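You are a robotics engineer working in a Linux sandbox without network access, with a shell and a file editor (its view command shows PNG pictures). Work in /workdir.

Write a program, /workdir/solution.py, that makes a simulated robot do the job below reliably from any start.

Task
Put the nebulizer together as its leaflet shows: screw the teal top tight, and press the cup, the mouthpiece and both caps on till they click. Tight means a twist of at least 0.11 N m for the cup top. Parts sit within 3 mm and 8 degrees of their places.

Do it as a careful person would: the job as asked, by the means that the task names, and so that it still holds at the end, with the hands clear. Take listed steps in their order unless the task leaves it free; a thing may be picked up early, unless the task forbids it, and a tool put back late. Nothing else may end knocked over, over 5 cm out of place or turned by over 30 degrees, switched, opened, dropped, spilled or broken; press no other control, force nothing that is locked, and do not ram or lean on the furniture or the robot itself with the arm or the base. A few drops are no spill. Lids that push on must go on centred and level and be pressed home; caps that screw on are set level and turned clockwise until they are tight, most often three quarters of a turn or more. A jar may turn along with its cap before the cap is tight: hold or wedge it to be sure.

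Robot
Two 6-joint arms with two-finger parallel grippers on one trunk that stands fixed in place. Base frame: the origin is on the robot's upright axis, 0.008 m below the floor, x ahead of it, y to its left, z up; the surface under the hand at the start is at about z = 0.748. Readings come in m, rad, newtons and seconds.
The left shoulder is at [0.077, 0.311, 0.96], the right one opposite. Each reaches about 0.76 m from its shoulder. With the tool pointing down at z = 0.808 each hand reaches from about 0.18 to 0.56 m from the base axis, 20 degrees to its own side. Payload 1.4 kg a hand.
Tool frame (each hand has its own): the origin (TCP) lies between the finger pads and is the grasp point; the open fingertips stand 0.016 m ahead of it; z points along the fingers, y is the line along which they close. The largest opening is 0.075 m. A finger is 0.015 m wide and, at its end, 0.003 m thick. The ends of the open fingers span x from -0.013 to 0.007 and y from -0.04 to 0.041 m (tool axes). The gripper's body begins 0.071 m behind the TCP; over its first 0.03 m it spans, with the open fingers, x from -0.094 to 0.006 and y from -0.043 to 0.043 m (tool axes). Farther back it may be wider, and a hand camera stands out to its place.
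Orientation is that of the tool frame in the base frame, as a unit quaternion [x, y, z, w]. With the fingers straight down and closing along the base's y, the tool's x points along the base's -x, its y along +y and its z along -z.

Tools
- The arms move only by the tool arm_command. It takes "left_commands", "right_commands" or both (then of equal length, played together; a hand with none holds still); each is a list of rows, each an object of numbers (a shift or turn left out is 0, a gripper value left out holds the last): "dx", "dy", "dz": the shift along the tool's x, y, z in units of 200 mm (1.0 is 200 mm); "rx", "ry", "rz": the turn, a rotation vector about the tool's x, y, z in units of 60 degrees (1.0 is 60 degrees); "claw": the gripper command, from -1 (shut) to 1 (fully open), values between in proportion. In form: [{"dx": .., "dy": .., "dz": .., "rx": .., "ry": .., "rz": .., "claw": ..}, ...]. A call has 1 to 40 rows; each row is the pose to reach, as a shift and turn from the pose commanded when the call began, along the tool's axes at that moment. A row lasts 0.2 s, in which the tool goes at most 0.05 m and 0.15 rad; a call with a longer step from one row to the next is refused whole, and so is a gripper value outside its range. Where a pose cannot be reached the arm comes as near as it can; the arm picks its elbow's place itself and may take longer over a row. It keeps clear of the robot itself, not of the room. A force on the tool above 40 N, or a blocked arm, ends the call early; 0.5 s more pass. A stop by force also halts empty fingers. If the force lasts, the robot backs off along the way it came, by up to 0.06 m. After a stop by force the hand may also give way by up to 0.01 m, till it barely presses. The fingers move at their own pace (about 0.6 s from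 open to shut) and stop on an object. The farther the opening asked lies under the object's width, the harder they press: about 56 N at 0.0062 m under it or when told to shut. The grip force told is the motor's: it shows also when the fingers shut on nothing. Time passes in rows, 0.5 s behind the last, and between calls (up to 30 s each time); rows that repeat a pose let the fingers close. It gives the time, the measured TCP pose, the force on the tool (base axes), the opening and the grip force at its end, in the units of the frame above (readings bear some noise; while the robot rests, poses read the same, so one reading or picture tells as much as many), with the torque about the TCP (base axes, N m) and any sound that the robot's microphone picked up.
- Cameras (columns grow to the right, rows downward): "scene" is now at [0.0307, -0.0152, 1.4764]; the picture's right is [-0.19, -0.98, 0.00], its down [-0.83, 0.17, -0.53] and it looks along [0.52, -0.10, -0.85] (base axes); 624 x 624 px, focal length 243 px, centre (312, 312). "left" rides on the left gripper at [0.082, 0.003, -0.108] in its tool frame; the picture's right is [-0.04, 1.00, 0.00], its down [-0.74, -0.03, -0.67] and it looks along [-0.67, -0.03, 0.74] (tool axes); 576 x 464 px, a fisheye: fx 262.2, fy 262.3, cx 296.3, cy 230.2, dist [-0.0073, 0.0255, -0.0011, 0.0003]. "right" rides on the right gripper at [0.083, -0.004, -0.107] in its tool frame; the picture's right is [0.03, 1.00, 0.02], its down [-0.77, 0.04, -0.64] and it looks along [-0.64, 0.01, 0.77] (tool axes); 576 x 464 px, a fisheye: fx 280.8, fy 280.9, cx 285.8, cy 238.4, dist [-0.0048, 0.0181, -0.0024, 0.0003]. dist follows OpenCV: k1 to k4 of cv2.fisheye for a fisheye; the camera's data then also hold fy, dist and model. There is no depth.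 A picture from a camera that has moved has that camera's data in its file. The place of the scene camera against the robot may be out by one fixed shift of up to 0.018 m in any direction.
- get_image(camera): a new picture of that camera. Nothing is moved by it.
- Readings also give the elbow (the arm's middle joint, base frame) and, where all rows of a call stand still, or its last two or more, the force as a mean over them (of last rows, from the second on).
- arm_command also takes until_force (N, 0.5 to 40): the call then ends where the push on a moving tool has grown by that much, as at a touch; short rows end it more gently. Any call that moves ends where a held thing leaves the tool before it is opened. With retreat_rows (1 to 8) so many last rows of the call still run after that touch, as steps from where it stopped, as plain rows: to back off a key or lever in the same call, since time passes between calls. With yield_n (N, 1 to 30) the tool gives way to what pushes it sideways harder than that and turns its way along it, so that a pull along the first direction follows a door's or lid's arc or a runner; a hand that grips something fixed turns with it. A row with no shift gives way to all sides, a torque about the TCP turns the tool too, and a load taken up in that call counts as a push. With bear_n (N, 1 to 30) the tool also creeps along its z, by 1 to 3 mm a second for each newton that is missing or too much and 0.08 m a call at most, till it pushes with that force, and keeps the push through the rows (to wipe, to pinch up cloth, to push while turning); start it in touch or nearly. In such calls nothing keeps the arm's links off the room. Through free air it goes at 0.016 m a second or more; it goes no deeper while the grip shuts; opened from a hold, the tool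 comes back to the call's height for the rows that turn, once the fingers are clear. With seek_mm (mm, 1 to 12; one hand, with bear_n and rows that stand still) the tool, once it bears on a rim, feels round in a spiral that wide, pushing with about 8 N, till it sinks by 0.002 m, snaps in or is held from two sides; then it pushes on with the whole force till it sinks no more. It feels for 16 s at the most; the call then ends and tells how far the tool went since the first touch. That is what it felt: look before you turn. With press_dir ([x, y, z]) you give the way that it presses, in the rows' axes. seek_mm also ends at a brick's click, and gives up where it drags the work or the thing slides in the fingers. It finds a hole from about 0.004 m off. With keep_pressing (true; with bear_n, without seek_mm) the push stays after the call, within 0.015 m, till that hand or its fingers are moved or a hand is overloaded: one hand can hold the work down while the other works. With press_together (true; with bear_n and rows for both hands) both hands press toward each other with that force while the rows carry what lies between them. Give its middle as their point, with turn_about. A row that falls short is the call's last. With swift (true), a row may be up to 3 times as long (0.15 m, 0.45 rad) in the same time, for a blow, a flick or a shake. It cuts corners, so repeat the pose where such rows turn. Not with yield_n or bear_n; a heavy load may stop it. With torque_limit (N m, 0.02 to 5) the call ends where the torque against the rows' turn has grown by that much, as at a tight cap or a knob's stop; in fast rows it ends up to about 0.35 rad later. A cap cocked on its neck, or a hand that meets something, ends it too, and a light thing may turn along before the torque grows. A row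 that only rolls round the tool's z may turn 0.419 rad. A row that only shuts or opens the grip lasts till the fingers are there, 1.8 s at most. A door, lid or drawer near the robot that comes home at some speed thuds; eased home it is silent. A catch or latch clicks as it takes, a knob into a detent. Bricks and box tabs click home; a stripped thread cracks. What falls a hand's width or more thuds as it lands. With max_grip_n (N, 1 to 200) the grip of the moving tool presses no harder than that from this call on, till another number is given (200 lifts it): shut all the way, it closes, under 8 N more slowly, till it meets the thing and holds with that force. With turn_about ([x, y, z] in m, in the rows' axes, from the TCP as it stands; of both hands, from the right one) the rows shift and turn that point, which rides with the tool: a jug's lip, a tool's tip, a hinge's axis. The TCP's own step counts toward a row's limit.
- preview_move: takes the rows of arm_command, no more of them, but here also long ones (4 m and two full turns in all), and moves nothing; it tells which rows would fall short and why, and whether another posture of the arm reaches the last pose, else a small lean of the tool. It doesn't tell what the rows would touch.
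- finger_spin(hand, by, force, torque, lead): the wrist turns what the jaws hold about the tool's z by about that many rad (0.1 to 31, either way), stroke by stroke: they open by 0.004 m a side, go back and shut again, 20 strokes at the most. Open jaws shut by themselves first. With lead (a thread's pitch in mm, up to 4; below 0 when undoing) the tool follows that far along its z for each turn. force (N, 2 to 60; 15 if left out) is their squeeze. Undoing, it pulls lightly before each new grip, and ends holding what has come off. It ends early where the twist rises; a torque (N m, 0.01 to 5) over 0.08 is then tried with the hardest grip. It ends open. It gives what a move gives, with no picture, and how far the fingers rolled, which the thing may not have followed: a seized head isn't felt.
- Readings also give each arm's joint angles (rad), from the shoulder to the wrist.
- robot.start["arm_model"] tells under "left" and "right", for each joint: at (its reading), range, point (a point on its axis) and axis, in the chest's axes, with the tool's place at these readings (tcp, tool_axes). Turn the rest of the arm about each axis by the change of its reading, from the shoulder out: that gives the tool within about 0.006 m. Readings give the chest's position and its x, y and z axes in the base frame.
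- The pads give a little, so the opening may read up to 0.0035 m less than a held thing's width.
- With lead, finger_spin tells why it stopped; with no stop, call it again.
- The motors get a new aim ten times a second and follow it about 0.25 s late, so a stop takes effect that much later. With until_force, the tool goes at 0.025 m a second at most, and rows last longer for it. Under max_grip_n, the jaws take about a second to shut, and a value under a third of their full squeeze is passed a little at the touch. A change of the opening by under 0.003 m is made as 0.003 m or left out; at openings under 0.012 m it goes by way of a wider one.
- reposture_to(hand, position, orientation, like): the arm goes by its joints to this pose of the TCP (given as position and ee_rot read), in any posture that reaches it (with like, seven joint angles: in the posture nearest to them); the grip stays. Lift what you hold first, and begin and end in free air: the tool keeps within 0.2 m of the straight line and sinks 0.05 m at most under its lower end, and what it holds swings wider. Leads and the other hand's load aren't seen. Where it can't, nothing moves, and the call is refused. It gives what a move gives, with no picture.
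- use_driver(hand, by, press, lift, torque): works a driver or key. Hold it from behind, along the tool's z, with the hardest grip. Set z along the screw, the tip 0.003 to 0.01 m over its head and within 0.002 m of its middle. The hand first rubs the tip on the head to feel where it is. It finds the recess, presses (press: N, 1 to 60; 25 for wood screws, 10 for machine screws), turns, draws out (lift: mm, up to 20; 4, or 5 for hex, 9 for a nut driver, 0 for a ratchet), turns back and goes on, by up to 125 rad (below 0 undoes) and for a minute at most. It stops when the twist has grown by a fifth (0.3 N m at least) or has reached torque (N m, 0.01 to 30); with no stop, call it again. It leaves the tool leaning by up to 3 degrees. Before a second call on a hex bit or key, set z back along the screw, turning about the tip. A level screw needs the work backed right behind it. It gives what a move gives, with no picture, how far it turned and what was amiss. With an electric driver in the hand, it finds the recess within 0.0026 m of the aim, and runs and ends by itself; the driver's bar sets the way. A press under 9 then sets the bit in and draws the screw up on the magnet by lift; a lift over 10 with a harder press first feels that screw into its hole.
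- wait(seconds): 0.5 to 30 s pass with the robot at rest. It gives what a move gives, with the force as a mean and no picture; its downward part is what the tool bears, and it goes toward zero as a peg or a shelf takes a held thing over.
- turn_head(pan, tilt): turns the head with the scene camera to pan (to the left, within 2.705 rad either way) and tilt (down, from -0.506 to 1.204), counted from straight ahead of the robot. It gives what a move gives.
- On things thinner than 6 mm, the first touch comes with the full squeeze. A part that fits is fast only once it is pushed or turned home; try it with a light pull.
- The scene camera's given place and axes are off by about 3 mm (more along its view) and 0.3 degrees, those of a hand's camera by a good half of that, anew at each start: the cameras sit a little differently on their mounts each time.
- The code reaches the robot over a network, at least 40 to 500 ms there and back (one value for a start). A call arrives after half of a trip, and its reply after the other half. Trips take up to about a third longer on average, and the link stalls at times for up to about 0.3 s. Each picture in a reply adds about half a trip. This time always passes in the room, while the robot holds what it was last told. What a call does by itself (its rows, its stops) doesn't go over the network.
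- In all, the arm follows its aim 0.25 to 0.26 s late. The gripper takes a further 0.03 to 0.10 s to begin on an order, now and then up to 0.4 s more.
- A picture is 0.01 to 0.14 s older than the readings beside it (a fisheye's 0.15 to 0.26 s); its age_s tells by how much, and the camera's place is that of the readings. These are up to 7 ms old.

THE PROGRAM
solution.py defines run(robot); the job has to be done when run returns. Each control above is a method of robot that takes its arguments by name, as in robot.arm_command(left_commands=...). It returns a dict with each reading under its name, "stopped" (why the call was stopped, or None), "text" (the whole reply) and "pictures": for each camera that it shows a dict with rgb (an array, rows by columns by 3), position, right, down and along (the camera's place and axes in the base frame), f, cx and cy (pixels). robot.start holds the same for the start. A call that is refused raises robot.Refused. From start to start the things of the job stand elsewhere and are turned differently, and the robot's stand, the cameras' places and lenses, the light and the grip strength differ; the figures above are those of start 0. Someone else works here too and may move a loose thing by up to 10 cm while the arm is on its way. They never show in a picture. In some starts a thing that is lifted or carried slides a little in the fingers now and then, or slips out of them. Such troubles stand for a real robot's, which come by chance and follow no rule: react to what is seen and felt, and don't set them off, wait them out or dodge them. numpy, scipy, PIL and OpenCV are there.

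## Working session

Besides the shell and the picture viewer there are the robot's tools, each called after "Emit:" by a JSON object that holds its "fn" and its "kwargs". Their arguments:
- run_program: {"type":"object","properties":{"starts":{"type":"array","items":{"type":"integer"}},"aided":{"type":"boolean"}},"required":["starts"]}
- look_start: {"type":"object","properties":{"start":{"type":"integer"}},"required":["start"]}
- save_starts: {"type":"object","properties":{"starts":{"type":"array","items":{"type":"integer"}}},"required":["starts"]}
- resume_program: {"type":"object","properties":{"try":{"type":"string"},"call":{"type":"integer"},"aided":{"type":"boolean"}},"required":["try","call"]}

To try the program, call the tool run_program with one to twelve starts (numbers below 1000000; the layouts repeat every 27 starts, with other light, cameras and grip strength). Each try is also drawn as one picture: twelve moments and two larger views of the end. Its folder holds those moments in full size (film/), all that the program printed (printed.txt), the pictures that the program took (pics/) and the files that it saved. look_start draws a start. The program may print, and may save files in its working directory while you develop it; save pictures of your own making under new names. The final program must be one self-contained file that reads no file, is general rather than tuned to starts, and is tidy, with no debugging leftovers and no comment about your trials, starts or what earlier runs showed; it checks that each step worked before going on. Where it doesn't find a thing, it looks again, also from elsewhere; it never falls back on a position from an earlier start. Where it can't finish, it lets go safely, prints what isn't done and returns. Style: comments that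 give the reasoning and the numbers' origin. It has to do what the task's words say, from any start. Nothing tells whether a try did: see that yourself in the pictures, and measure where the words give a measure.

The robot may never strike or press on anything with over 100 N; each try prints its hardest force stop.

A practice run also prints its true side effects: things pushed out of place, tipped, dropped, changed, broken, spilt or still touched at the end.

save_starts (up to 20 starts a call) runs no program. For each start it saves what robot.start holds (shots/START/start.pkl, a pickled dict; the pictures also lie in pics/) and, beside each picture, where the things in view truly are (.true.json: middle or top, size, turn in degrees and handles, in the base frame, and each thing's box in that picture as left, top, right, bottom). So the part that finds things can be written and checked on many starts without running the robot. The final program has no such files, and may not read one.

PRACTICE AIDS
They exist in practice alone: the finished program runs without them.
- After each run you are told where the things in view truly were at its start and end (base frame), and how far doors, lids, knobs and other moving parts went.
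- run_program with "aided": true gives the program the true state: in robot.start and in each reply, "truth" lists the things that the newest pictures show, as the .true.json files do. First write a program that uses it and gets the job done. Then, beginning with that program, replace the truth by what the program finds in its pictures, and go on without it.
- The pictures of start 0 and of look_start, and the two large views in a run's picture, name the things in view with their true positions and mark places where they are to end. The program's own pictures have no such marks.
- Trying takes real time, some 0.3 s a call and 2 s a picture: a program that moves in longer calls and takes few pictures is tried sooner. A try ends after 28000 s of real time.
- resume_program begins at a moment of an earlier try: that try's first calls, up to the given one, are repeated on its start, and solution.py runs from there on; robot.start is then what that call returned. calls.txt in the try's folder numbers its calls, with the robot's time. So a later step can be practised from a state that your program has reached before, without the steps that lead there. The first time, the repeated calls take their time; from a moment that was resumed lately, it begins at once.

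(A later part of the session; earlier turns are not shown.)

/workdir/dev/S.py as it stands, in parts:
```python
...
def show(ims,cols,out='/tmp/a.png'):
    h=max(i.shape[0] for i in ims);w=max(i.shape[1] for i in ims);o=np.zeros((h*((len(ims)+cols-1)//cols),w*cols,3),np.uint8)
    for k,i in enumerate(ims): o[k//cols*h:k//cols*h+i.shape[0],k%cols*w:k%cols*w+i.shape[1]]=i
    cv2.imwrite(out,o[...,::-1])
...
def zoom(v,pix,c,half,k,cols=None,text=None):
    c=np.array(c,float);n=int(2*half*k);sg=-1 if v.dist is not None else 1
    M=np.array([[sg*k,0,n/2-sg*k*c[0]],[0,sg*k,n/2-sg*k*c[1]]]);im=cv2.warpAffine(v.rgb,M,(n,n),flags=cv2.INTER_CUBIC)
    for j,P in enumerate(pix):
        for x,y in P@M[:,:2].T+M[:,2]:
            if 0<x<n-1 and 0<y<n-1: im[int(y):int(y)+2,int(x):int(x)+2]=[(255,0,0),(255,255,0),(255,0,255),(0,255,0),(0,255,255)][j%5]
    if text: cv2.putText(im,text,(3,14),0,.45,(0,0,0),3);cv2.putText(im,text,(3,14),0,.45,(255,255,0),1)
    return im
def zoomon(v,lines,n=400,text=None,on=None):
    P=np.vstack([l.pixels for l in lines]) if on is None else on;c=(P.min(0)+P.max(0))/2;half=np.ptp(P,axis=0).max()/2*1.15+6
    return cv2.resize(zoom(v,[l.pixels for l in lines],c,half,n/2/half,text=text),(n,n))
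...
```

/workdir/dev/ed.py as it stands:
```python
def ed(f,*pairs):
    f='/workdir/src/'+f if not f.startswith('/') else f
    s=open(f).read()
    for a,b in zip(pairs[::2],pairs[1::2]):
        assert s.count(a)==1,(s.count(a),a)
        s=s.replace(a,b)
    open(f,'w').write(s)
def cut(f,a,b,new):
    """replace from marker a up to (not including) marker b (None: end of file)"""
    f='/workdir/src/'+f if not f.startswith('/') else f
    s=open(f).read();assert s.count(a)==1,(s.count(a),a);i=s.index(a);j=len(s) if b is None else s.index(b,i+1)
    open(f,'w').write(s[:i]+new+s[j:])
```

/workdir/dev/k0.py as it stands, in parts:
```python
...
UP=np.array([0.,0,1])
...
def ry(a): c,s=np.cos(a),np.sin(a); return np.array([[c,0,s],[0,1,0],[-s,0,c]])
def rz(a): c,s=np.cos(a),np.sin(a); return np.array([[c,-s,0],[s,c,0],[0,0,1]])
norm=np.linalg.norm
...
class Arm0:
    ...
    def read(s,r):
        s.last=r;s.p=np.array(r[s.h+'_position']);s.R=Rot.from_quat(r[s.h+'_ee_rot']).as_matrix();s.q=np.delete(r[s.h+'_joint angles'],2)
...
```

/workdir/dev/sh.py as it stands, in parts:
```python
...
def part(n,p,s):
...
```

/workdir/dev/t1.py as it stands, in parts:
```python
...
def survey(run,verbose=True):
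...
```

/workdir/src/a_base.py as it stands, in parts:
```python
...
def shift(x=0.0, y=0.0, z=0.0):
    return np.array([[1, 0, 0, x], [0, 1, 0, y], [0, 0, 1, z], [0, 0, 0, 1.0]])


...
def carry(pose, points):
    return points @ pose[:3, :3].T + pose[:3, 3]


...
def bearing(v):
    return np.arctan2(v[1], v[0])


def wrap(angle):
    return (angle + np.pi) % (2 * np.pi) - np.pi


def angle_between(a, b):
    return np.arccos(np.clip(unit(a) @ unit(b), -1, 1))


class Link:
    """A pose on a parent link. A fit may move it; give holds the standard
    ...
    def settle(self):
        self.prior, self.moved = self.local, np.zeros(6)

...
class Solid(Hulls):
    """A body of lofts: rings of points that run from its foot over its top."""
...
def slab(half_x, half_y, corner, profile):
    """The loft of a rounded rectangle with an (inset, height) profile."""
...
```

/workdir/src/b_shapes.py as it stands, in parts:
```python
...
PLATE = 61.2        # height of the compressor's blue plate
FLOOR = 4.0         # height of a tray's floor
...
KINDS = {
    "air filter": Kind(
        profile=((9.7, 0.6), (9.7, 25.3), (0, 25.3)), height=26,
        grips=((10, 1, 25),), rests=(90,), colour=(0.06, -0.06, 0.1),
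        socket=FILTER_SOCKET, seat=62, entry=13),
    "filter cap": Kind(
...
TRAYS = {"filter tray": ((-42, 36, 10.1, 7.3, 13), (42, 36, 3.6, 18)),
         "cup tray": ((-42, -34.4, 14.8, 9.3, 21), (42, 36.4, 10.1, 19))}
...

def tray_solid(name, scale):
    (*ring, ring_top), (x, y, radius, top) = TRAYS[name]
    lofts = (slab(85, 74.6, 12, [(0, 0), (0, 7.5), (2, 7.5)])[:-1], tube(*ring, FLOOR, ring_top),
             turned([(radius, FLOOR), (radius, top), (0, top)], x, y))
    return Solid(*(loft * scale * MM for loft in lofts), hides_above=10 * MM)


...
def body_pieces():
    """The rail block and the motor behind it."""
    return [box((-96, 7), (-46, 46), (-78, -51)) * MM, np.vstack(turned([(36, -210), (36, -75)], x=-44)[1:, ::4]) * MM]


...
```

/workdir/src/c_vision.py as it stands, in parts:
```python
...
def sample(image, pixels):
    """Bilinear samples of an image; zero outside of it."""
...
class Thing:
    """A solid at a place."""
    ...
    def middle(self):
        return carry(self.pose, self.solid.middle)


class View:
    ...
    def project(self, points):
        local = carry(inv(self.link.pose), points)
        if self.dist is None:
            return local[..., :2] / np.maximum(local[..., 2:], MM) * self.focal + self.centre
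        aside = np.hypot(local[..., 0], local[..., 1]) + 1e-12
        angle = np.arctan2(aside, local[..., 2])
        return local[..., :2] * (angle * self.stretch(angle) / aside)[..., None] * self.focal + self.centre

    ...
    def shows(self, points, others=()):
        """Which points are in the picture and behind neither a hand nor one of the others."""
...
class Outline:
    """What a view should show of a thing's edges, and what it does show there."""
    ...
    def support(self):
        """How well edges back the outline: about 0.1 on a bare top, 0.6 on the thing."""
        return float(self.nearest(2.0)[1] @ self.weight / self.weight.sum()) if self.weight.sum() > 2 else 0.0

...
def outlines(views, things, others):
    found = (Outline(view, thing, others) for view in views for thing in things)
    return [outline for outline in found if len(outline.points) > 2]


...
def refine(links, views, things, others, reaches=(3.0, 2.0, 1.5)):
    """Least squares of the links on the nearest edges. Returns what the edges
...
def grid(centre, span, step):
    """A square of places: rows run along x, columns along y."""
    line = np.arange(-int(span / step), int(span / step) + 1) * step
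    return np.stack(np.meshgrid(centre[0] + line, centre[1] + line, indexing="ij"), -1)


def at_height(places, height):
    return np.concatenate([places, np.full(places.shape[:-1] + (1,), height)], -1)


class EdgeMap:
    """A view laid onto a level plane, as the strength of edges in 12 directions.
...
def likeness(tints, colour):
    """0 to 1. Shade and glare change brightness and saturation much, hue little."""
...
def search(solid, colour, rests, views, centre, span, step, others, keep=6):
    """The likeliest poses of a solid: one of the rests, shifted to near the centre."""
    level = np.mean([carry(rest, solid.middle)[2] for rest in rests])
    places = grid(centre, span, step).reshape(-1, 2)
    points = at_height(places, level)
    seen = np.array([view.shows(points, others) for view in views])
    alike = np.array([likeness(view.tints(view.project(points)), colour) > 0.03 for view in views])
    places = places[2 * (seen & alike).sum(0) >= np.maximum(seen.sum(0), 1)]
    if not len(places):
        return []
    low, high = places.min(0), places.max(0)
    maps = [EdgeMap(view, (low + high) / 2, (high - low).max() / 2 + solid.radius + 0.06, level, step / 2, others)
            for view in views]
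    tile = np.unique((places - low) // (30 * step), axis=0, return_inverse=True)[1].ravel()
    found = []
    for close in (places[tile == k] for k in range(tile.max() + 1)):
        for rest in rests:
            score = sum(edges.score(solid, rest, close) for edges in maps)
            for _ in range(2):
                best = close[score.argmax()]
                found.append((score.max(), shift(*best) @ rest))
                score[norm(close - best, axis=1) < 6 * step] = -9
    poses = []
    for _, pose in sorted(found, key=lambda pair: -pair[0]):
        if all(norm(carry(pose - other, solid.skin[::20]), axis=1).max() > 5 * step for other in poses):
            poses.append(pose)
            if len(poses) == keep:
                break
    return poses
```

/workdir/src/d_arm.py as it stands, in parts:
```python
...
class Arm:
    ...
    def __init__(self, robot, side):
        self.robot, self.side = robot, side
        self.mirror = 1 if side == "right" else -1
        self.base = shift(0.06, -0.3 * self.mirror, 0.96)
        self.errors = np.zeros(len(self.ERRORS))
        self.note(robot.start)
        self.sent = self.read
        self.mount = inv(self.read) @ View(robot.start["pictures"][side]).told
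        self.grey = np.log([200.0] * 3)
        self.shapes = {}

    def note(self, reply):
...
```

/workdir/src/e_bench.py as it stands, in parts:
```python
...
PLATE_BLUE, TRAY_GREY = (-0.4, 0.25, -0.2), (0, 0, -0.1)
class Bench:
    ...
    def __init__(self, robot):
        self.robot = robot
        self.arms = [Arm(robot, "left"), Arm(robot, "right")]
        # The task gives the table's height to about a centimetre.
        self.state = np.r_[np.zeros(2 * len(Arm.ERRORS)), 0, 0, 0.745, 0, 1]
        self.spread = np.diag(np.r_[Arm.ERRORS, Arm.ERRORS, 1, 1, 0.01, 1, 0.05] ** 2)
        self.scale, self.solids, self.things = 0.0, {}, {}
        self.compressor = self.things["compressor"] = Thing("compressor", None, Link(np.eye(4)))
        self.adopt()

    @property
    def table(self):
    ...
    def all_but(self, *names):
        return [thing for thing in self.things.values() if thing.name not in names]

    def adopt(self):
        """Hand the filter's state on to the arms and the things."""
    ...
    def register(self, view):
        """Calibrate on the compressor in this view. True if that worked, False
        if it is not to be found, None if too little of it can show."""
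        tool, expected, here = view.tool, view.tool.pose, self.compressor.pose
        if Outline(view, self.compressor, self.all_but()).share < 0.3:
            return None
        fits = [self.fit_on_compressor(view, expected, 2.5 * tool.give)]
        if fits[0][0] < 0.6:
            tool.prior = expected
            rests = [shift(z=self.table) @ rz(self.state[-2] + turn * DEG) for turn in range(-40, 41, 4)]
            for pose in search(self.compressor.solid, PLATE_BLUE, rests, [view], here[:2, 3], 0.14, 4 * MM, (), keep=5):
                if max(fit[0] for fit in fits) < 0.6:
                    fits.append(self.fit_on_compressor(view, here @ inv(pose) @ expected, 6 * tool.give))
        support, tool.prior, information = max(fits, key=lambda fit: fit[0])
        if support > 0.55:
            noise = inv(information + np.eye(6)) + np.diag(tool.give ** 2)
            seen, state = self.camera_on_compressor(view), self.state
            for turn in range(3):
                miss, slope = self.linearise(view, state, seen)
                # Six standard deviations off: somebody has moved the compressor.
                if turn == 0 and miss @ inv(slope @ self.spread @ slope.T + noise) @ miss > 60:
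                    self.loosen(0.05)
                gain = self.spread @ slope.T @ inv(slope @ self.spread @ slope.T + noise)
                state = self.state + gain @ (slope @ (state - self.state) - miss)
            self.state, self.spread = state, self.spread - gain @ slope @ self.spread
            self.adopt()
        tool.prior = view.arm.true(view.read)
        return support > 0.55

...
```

```bash
cd /workdir/dev; cat > t1b.py <<'E'
from t1 import *
ims=[]
for run,ix in(('008_start8',(0,1,2,3,4)),('008_start10',(0,))):
    B,V,T=survey(run)
    for i in ix:
        v=V[i];l=Outline(v,B.compressor);ims.append(zoom(v,[l.pixels],l.pixels.mean(0),150,2,text=f'{l.support():.2f} {l.share:.2f}'))
show(ims,3)
E
python t1b.py
```

```text
008_start8 scene 0.72 [-7.3   1.15  1.   -0.27 -1.05] 1.2
    l-0.0/0.0 l-0.0/0.0 l+8.0/2.1 l-0.0/0.0 l-0.0/0.0 r+20.2/4.3 r+4.8/0.2 r+5.9/0.9 r+0.9/0.3 r+4.0/0.4 [ 13.74 -20.39   2.58  -1.65  -2.23] 0.16
008_start10 scene 0.7 [-13.71  -0.65   8.    -0.47   3.16] 1.6
    l-0.0/0.0 l+6.8/1.7 l+1.3/0.4 l+3.1/0.5 l+1.9/0.1 r+2.7/2.5 r+0.1/0.1 r+2.5/0.2 r+2.2/0.3 r+1.2/0.2 [ 3.78 -3.83 -1.54 -0.54  0.39] 0.17
```

View /tmp/a.png

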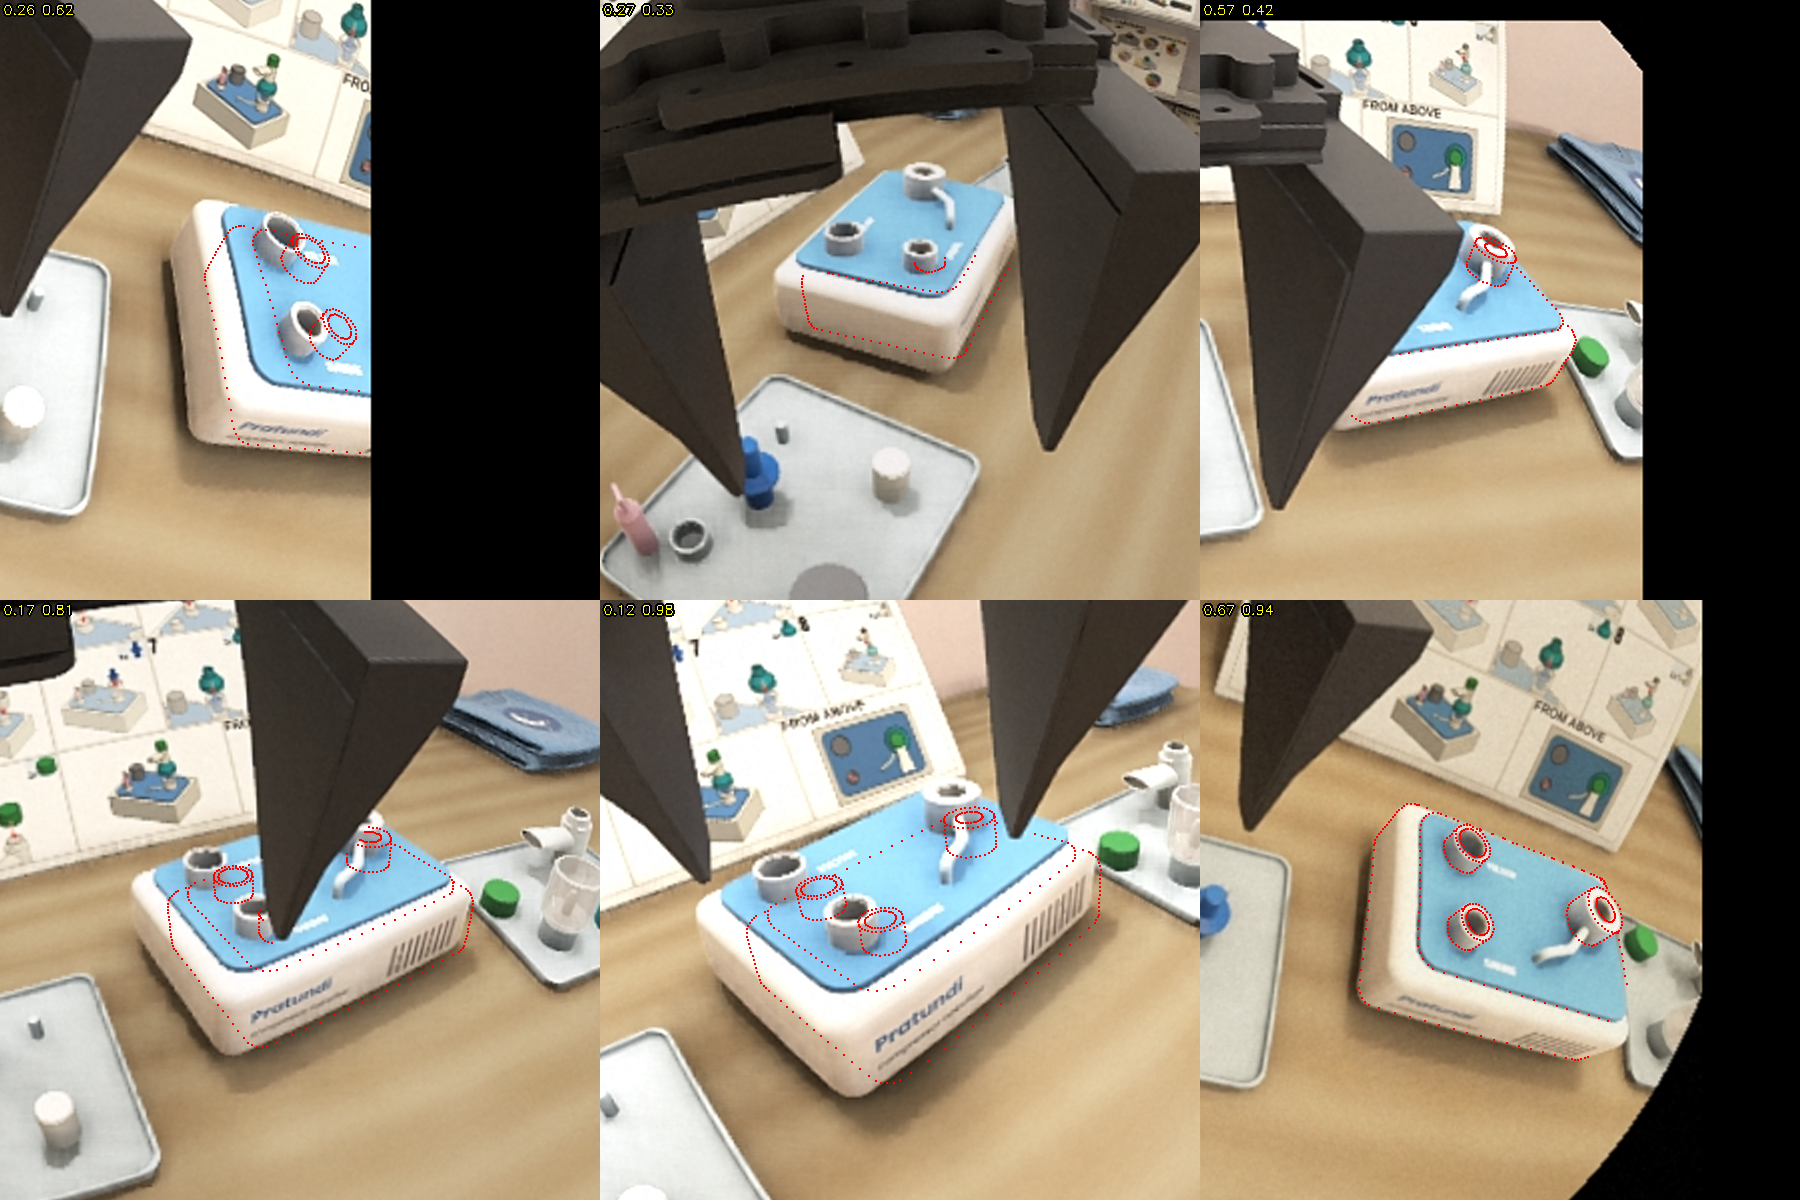

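```bash
cd /workdir/dev; python - <<'E'
from ed import *
ed('b_shapes.py','(-78, -51)','(-80, -58)')
ed('e_bench.py',"""        if Outline(view, self.compressor, self.all_but()).share < 0.3:
            return None
""","""        share = Outline(view, self.compressor, self.all_but()).share
        # A part of the outline will do to follow it, but not to find it.
        if share < (0.3 if view.arm.calibrated else 0.75):
            return None
""","        if fits[0][0] < 0.6:\n            tool.prior","        if fits[0][0] < 0.6 and share > 0.6:\n            tool.prior",
"search(self.compressor.solid, PLATE_BLUE, rests","search(self.compressor.solid, None, rests",
"            self.adopt()\n        tool.prior = view","            self.adopt()\n            view.arm.calibrated = True\n        tool.prior = view")
ed('d_arm.py',"        self.shapes = {}\n","        self.calibrated = False\n        self.shapes = {}\n")
ed('c_vision.py',"""    seen = np.array([view.shows(points, others) for view in views])
    alike = np.array([likeness(view.tints(view.project(points)), colour) > 0.03 for view in views])
    places = places[2 * (seen & alike).sum(0) >= np.maximum(seen.sum(0), 1)]
""","""    if colour:
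        seen = np.array([view.shows(points, others) for view in views])
        alike = np.array([likeness(view.tints(view.project(points)), colour) > 0.03 for view in views])
        places = places[2 * (seen & alike).sum(0) >= np.maximum(seen.sum(0), 1)]
""")
s=open('../src/e_bench.py').read()
s+='''
    def floor_at(self, point):
        """The height of what a part at this point would rest on."""
        tops = [(tray, (85, 75), FLOOR) for tray in TRAYS] + [("compressor", (88, 58), PLATE)]
        return self.table + self.scale * MM * max(
            [top for name, half, top in tops if name in self.things
             and (abs(carry(inv(self.things[name].pose), point)[:2]) < np.array(half) * self.scale * MM).all()], default=0)

    def rests(self, name, tilts, floor):
        """The poses in which a part lies at these tilts, its middle over the origin."""
        solid, poses = self.solids[name], []
        for tilt in tilts:
            laid = ry(tilt * DEG)
            laid = shift(*-carry(laid, solid.middle)[:2], floor - carry(laid, solid.corners)[:, 2].min()) @ laid
            round_about = not KINDS[name].spout and tilt % 180 == 0
            poses += [rz(turn * DEG) @ laid for turn in range(0, 1 if round_about else 360, 10)]
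        return poses

    def fitted(self, name, pose, views, give, reaches=(4, 3, 2, 1.5)):
        """A thing moved from this pose to fit the views; give is in the room's axes."""
        pivot = Link(shift(*carry(pose, self.solids[name].middle)), give=give)
        thing = Thing(name, self.solids[name], Link(inv(pivot.pose) @ pose, pivot))
        refine([pivot], views, [thing], self.all_but(), reaches)
        thing.link = Link(thing.pose)
        return thing

    def evidence(self, thing, views):
        """The edges' support for a thing, lessened where its colour is wrong
        or little of it shows."""
        lines = outlines(views, [thing], self.all_but())
        if not lines:
            return 0.0
        shares = np.array([line.share for line in lines])
        support = (shares @ [line.support() for line in lines] + 0.2 * EdgeMap.HIDDEN) / (shares.sum() + 0.2)
        if thing.name in TRAYS:
            return support
        tints = np.vstack([line.view.tints((line.pixels - 3 * line.across)[line.rim]) for line in lines])
        thing.tint = np.median(tints, 0)
        return support * min(1, 0.3 + 1.5 * likeness(tints, KINDS[thing.name].colour).sum() / (len(tints) + 1))

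    def find_tray(self, views, centre):
        """Find the tray near a point; its floor then serves as the camera's grey."""
        rests = [shift(z=self.table) @ rz(turn * DEG) for turn in range(0, 180, 4)]
        rim = Solid(tray_rim() * self.scale * MM)
        found = [self.fitted(name, pose @ rz(half * np.pi), views, (5, 5, 1.5, 0, 0, 3))
                 for pose in search(rim, None, rests, views, centre, 0.18, 4 * MM, [self.compressor], keep=3)
                 if norm((pose - self.compressor.pose)[:2, 3]) > 0.12 for name in TRAYS for half in (0, 1)]
        tray = max(found, key=lambda thing: self.evidence(thing, views), default=None)
        if tray is None or self.evidence(tray, views) < 0.4:
            return None
        self.things[tray.name] = tray
        floor = carry(tray.pose, at_height(grid((0, 0), 0.06, 0.008).reshape(-1, 2), FLOOR * MM))
        for view in views:
            colours = sample(view.smooth, view.project(floor[view.shows(floor, self.all_but())]))
            if len(colours) > 30:
                view.grey = view.arm.grey = np.log(np.median(colours, 0) + 10)
        return tray

    def align(self, views, tray):
        """Take out what calibration leaves, so that the views agree on the tray."""
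        tray.link = Link(tray.pose, give=(3, 3, 1, 0, 0, 2))
        links = [tray.link] + [view.tool for view in views]
        refine(links, views, [tray, self.compressor], self.all_but())
        for link in links:
            link.settle()

    def candidates(self, name, views, centre, span, tilts, floor):
        """(evidence, thing) for the likeliest places of a part."""
        found = []
        for pose in search(self.solids[name], KINDS[name].colour, self.rests(name, tilts, floor),
                           views, centre, span, 2.5 * MM, [self.compressor]):
            pose = shift(z=self.floor_at(carry(pose, self.solids[name].middle)) - floor) @ pose
            thing = self.fitted(name, pose, views, (3, 3, 1, 2, 2, 5))
            crowded = any(thing.solid.gap(carry(inv(thing.pose) @ other.pose, other.solid.skin), 0) < -4.5 * MM
                          for other in self.all_but(name, "cup tray"))
            found.append((0.0 if crowded else self.evidence(thing, views), thing))
        return found
'''
open('../src/e_bench.py','w').write(s)
ed('b_shapes.py',"def tray_solid","def tray_rim():\n    return slab(85, 74.6, 12, [(0, 0), (0, 7.5), (2, 7.5)])[:-1]\n\n\ndef tray_solid","(slab(85, 74.6, 12, [(0, 0), (0, 7.5), (2, 7.5)])[:-1], tube","(tray_rim(), tube")
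E
cat > t2.py <<'E'
from t1 import *
ims=[];TI={}
for s in map(int,sys.argv[1:]):
    B,V,T=survey(f'008_start{s}',False)
    for a,names in zip(B.arms,(('mist baffle','saline vial','filter cap','air filter'),('cup top','valve cap','mouthpiece','medicine cup'))):
        W=[v for v in V if v.arm is a][:3];T=W[-1].truth;t0=time.time()
        tray=B.find_tray(W,B.state[-5:-3]+[-.03,-.24*a.mirror]);t=T['nebulizer '+tray.name]
        B.align(W,tray);off=tray.pose[:2,3]-t['centre'][:2]
        print(s,tray.name,round(B.evidence(tray,W),2),off*1e3,round(wrap(bearing(tray.pose[:2,0])-t['yaw']*DEG)/DEG,1),f'{time.time()-t0:.1f}s')
        for n in names:
            t0=time.time();c=B.candidates(n,W,tray.pose[:2,3],.2,(0,),B.table+.003)
            if n in('mouthpiece','medicine cup'): c+=B.candidates(n,W,tray.pose[:2,3],.2,KINDS[n].rests,B.table+.003)
            c.sort(key=lambda x:-x[0])
            if not c: print('    none',n);continue
            q,th=c[0];B.things[n]=th;d=th.middle[:2]-off-T[n]['centre'][:2];TI.setdefault(n,[]).append(th.tint)
            q2=max([x for x,o in c if norm(carry(o.pose-th.pose,th.solid.skin),axis=1).max()>.008],default=0)
            print(f'    {n:13} {q:.2f} / {q2:.2f}',d*1e3,round(angle_between(th.pose[:3,2],UP)/DEG),T[n]['tilt'],f'{time.time()-t0:.1f}s','BAD'*int(norm(d)>.004))
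        ims.append(zoomon(W[0],outlines(W[:1],[B.things[n] for n in names if n in B.things]+[tray],B.all_but()),470,str(s)))
show(ims[1::2],4)
for n in TI: print(n,np.median(TI[n],0),np.min(TI[n],0),np.max(TI[n],0))
E
time python t2.py 0 1 3 4 5 6 7 8 9 10 12 26
```

```text
0 filter tray 0.58 [4.91 1.93] 0.1 1.0s
    mist baffle   0.75 / 0.10 [-0.66 -0.23] 0 0 0.2s 
    saline vial   0.63 / 0.24 [-0.9   1.34] 0 0 0.3s 
    filter cap    0.56 / 0.29 [-2.18  0.48] 2 0 0.2s 
    air filter    0.59 / 0.29 [-1.07  0.86] 1 0 0.2s 
0 cup tray 0.48 [3.27 0.11] -0.2 1.0s
    cup top       0.46 / 0.12 [0.16 0.27] 1 0 0.2s 
    valve cap     0.79 / 0.19 [ 0.32 -0.03] 0 0 0.2s 
    mouthpiece    0.52 / 0.38 [0.38 0.09] 2 2 7.3s 
    medicine cup  0.38 / 0.30 [-1.05  1.25] 88 83 2.1s 
1 filter tray 0.6 [ 2.13 -5.11] -0.9 1.0s
    mist baffle   0.77 / 0.15 [-1.94 -0.24] 1 0 0.2s 
    saline vial   0.61 / 0.24 [-0.61  0.73] 0 0 0.2s 
    filter cap    0.63 / 0.24 [-1.88  2.16] 2 0 0.2s 
    air filter    0.59 / 0.32 [-2.08  0.84] 0 0 0.2s 
1 cup tray 0.49 [-5.3  -4.75] -1.4 0.9s
    cup top       0.44 / 0.11 [-0.23  0.87] 0 0 0.2s 
    valve cap     0.77 / 0.13 [1.58 0.3 ] 0 0 0.2s 
    mouthpiece    0.48 / 0.37 [1.04 0.17] 2 2 5.1s 
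    medicine cup  0.38 / 0.32 [191.98 -36.14] 93 90 1.2s BAD
3 filter tray 0.57 [ 7.07 -1.46] -0.8 1.0s
    mist baffle   0.74 / 0.24 [ 0.26 -0.82] 0 0 0.2s 
    saline vial   0.56 / 0.24 [ 1.6  -0.42] 0 0 0.2s 
    filter cap    0.57 / 0.38 [-0.15  0.06] 1 0 0.2s 
    air filter    0.56 / 0.35 [-1.36 -0.89] 1 0 0.2s 
3 filter tray 0.51 [ -64.23 -473.03] 179.1 1.0s
    cup top       0.11 / 0.10 [ 37.91 448.9 ] 1 0 0.2s BAD
    valve cap     0.79 / 0.10 [ 66.2  470.15] 1 0 0.2s BAD
    mouthpiece    0.56 / 0.44 [ 64.84 469.81] 2 2 6.6s BAD
    medicine cup  0.36 / 0.34 [292.09 419.62] 94 0 1.6s BAD
4 filter tray 0.58 [ 1.33 -3.71] -0.5 1.0s
    mist baffle   0.56 / 0.07 [-0.31 -1.29] 1 0 0.2s 
    saline vial   0.56 / 0.13 [ 0.22 -0.62] 1 0 0.2s 
    filter cap    0.55 / 0.21 [ 0.74 -0.42] 0 0 0.2s 
    air filter    0.56 / 0.32 [-0.03  0.19] 0 0 0.2s 
4 cup tray 0.47 [-2.63 -5.37] 179.1 1.0s
    cup top       0.53 / 0.18 [-3.3  -1.88] 1 0 0.2s 
    valve cap     0.73 / 0.14 [-0.1   0.15] 0 0 0.2s 
    mouthpiece    0.48 / 0.39 [-0.7  -0.47] 1 2 2.9s 
    medicine cup  0.29 / 0.26 [-1.88 -0.58] 90 90 1.0s 
5 filter tray 0.51 [-10.11  -0.17] -3.0 0.9s
    mist baffle   0.58 / 0.10 [ 1.34 -0.55] 3 0 0.2s 
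    saline vial   0.48 / 0.20 [4.18 0.86] 3 0 0.2s BAD
    filter cap    0.48 / 0.35 [4.55 2.02] 3 0 0.2s BAD
    air filter    0.56 / 0.34 [ 2.1 -0.2] 3 0 0.2s 
5 cup tray 0.44 [-13.94   7.74] -179.7 0.9s
    cup top       0.51 / 0.17 [ 0.33 -0.77] 0 0 0.2s 
    valve cap     0.74 / 0.08 [-0.26  0.76] 1 0 0.2s 
    mouthpiece    0.49 / 0.21 [-0.22 -0.18] 89 90 6.6s 
    medicine cup  0.38 / 0.25 [-0.33 -0.46] 1 0 1.9s 
6 filter tray 0.57 [-0.66 -1.44] -0.6 1.0s
    mist baffle   0.54 / 0.09 [ 0.47 -0.29] 0 0 0.2s 
    saline vial   0.59 / 0.15 [1.79 0.32] 0 0 0.2s 
    filter cap    0.44 / 0.24 [1.09 0.42] 1 0 0.2s 
    air filter    0.63 / 0.26 [ 0.36 -0.24] 2 0 0.2s 
6 filter tray 0.44 [ 104.23 -455.3 ] -14.8 1.0s
    cup top       0.63 / 0.19 [-105.66  450.96] 1 0 0.2s BAD
    valve cap     0.15 / 0.14 [ 42.13 555.19] 0 0 0.2s BAD
    mouthpiece    0.36 / 0.26 [-102.78  423.09] 91 2 6.7s BAD
    medicine cup  0.56 / 0.34 [-104.39  452.42] 0 0 2.0s BAD
7 filter tray 0.62 [-6.95  6.53] 0.4 1.1s
    mist baffle   0.69 / 0.12 [ 0.24 -0.08] 0 0 0.3s 
    saline vial   0.49 / 0.19 [-0.61  1.69] 0 0 0.3s 
    filter cap    0.54 / 0.36 [-0.55  0.93] 0 0 0.2s 
    air filter    0.55 / 0.22 [-0.04 -0.75] 0 0 0.3s 
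7 cup tray 0.5 [-0.48  3.46] 1.3 1.0s
    cup top       0.57 / 0.19 [-0.26 -0.03] 1 0 0.3s 
    valve cap     0.68 / 0.19 [-0.89  1.06] 1 0 0.2s 
    mouthpiece    0.62 / 0.57 [0.18 0.71] 91 90 7.3s 
    medicine cup  0.41 / 0.27 [-2.16 -1.32] 6 4 2.1s Traceback (most recent call last):
  File "/workdir/dev/t2.py", line 7, in <module>
    tray=B.find_tray(W,B.state[-5:-3]+[-.03,-.24*a.mirror]);t=T['nebulizer '+tray.name]
                                                                             ^^^^^^^^^
AttributeError: 'NoneType' object has no attribute 'name'

real	1m45.168s
user	1m55.652s
sys	0m0.551s
```

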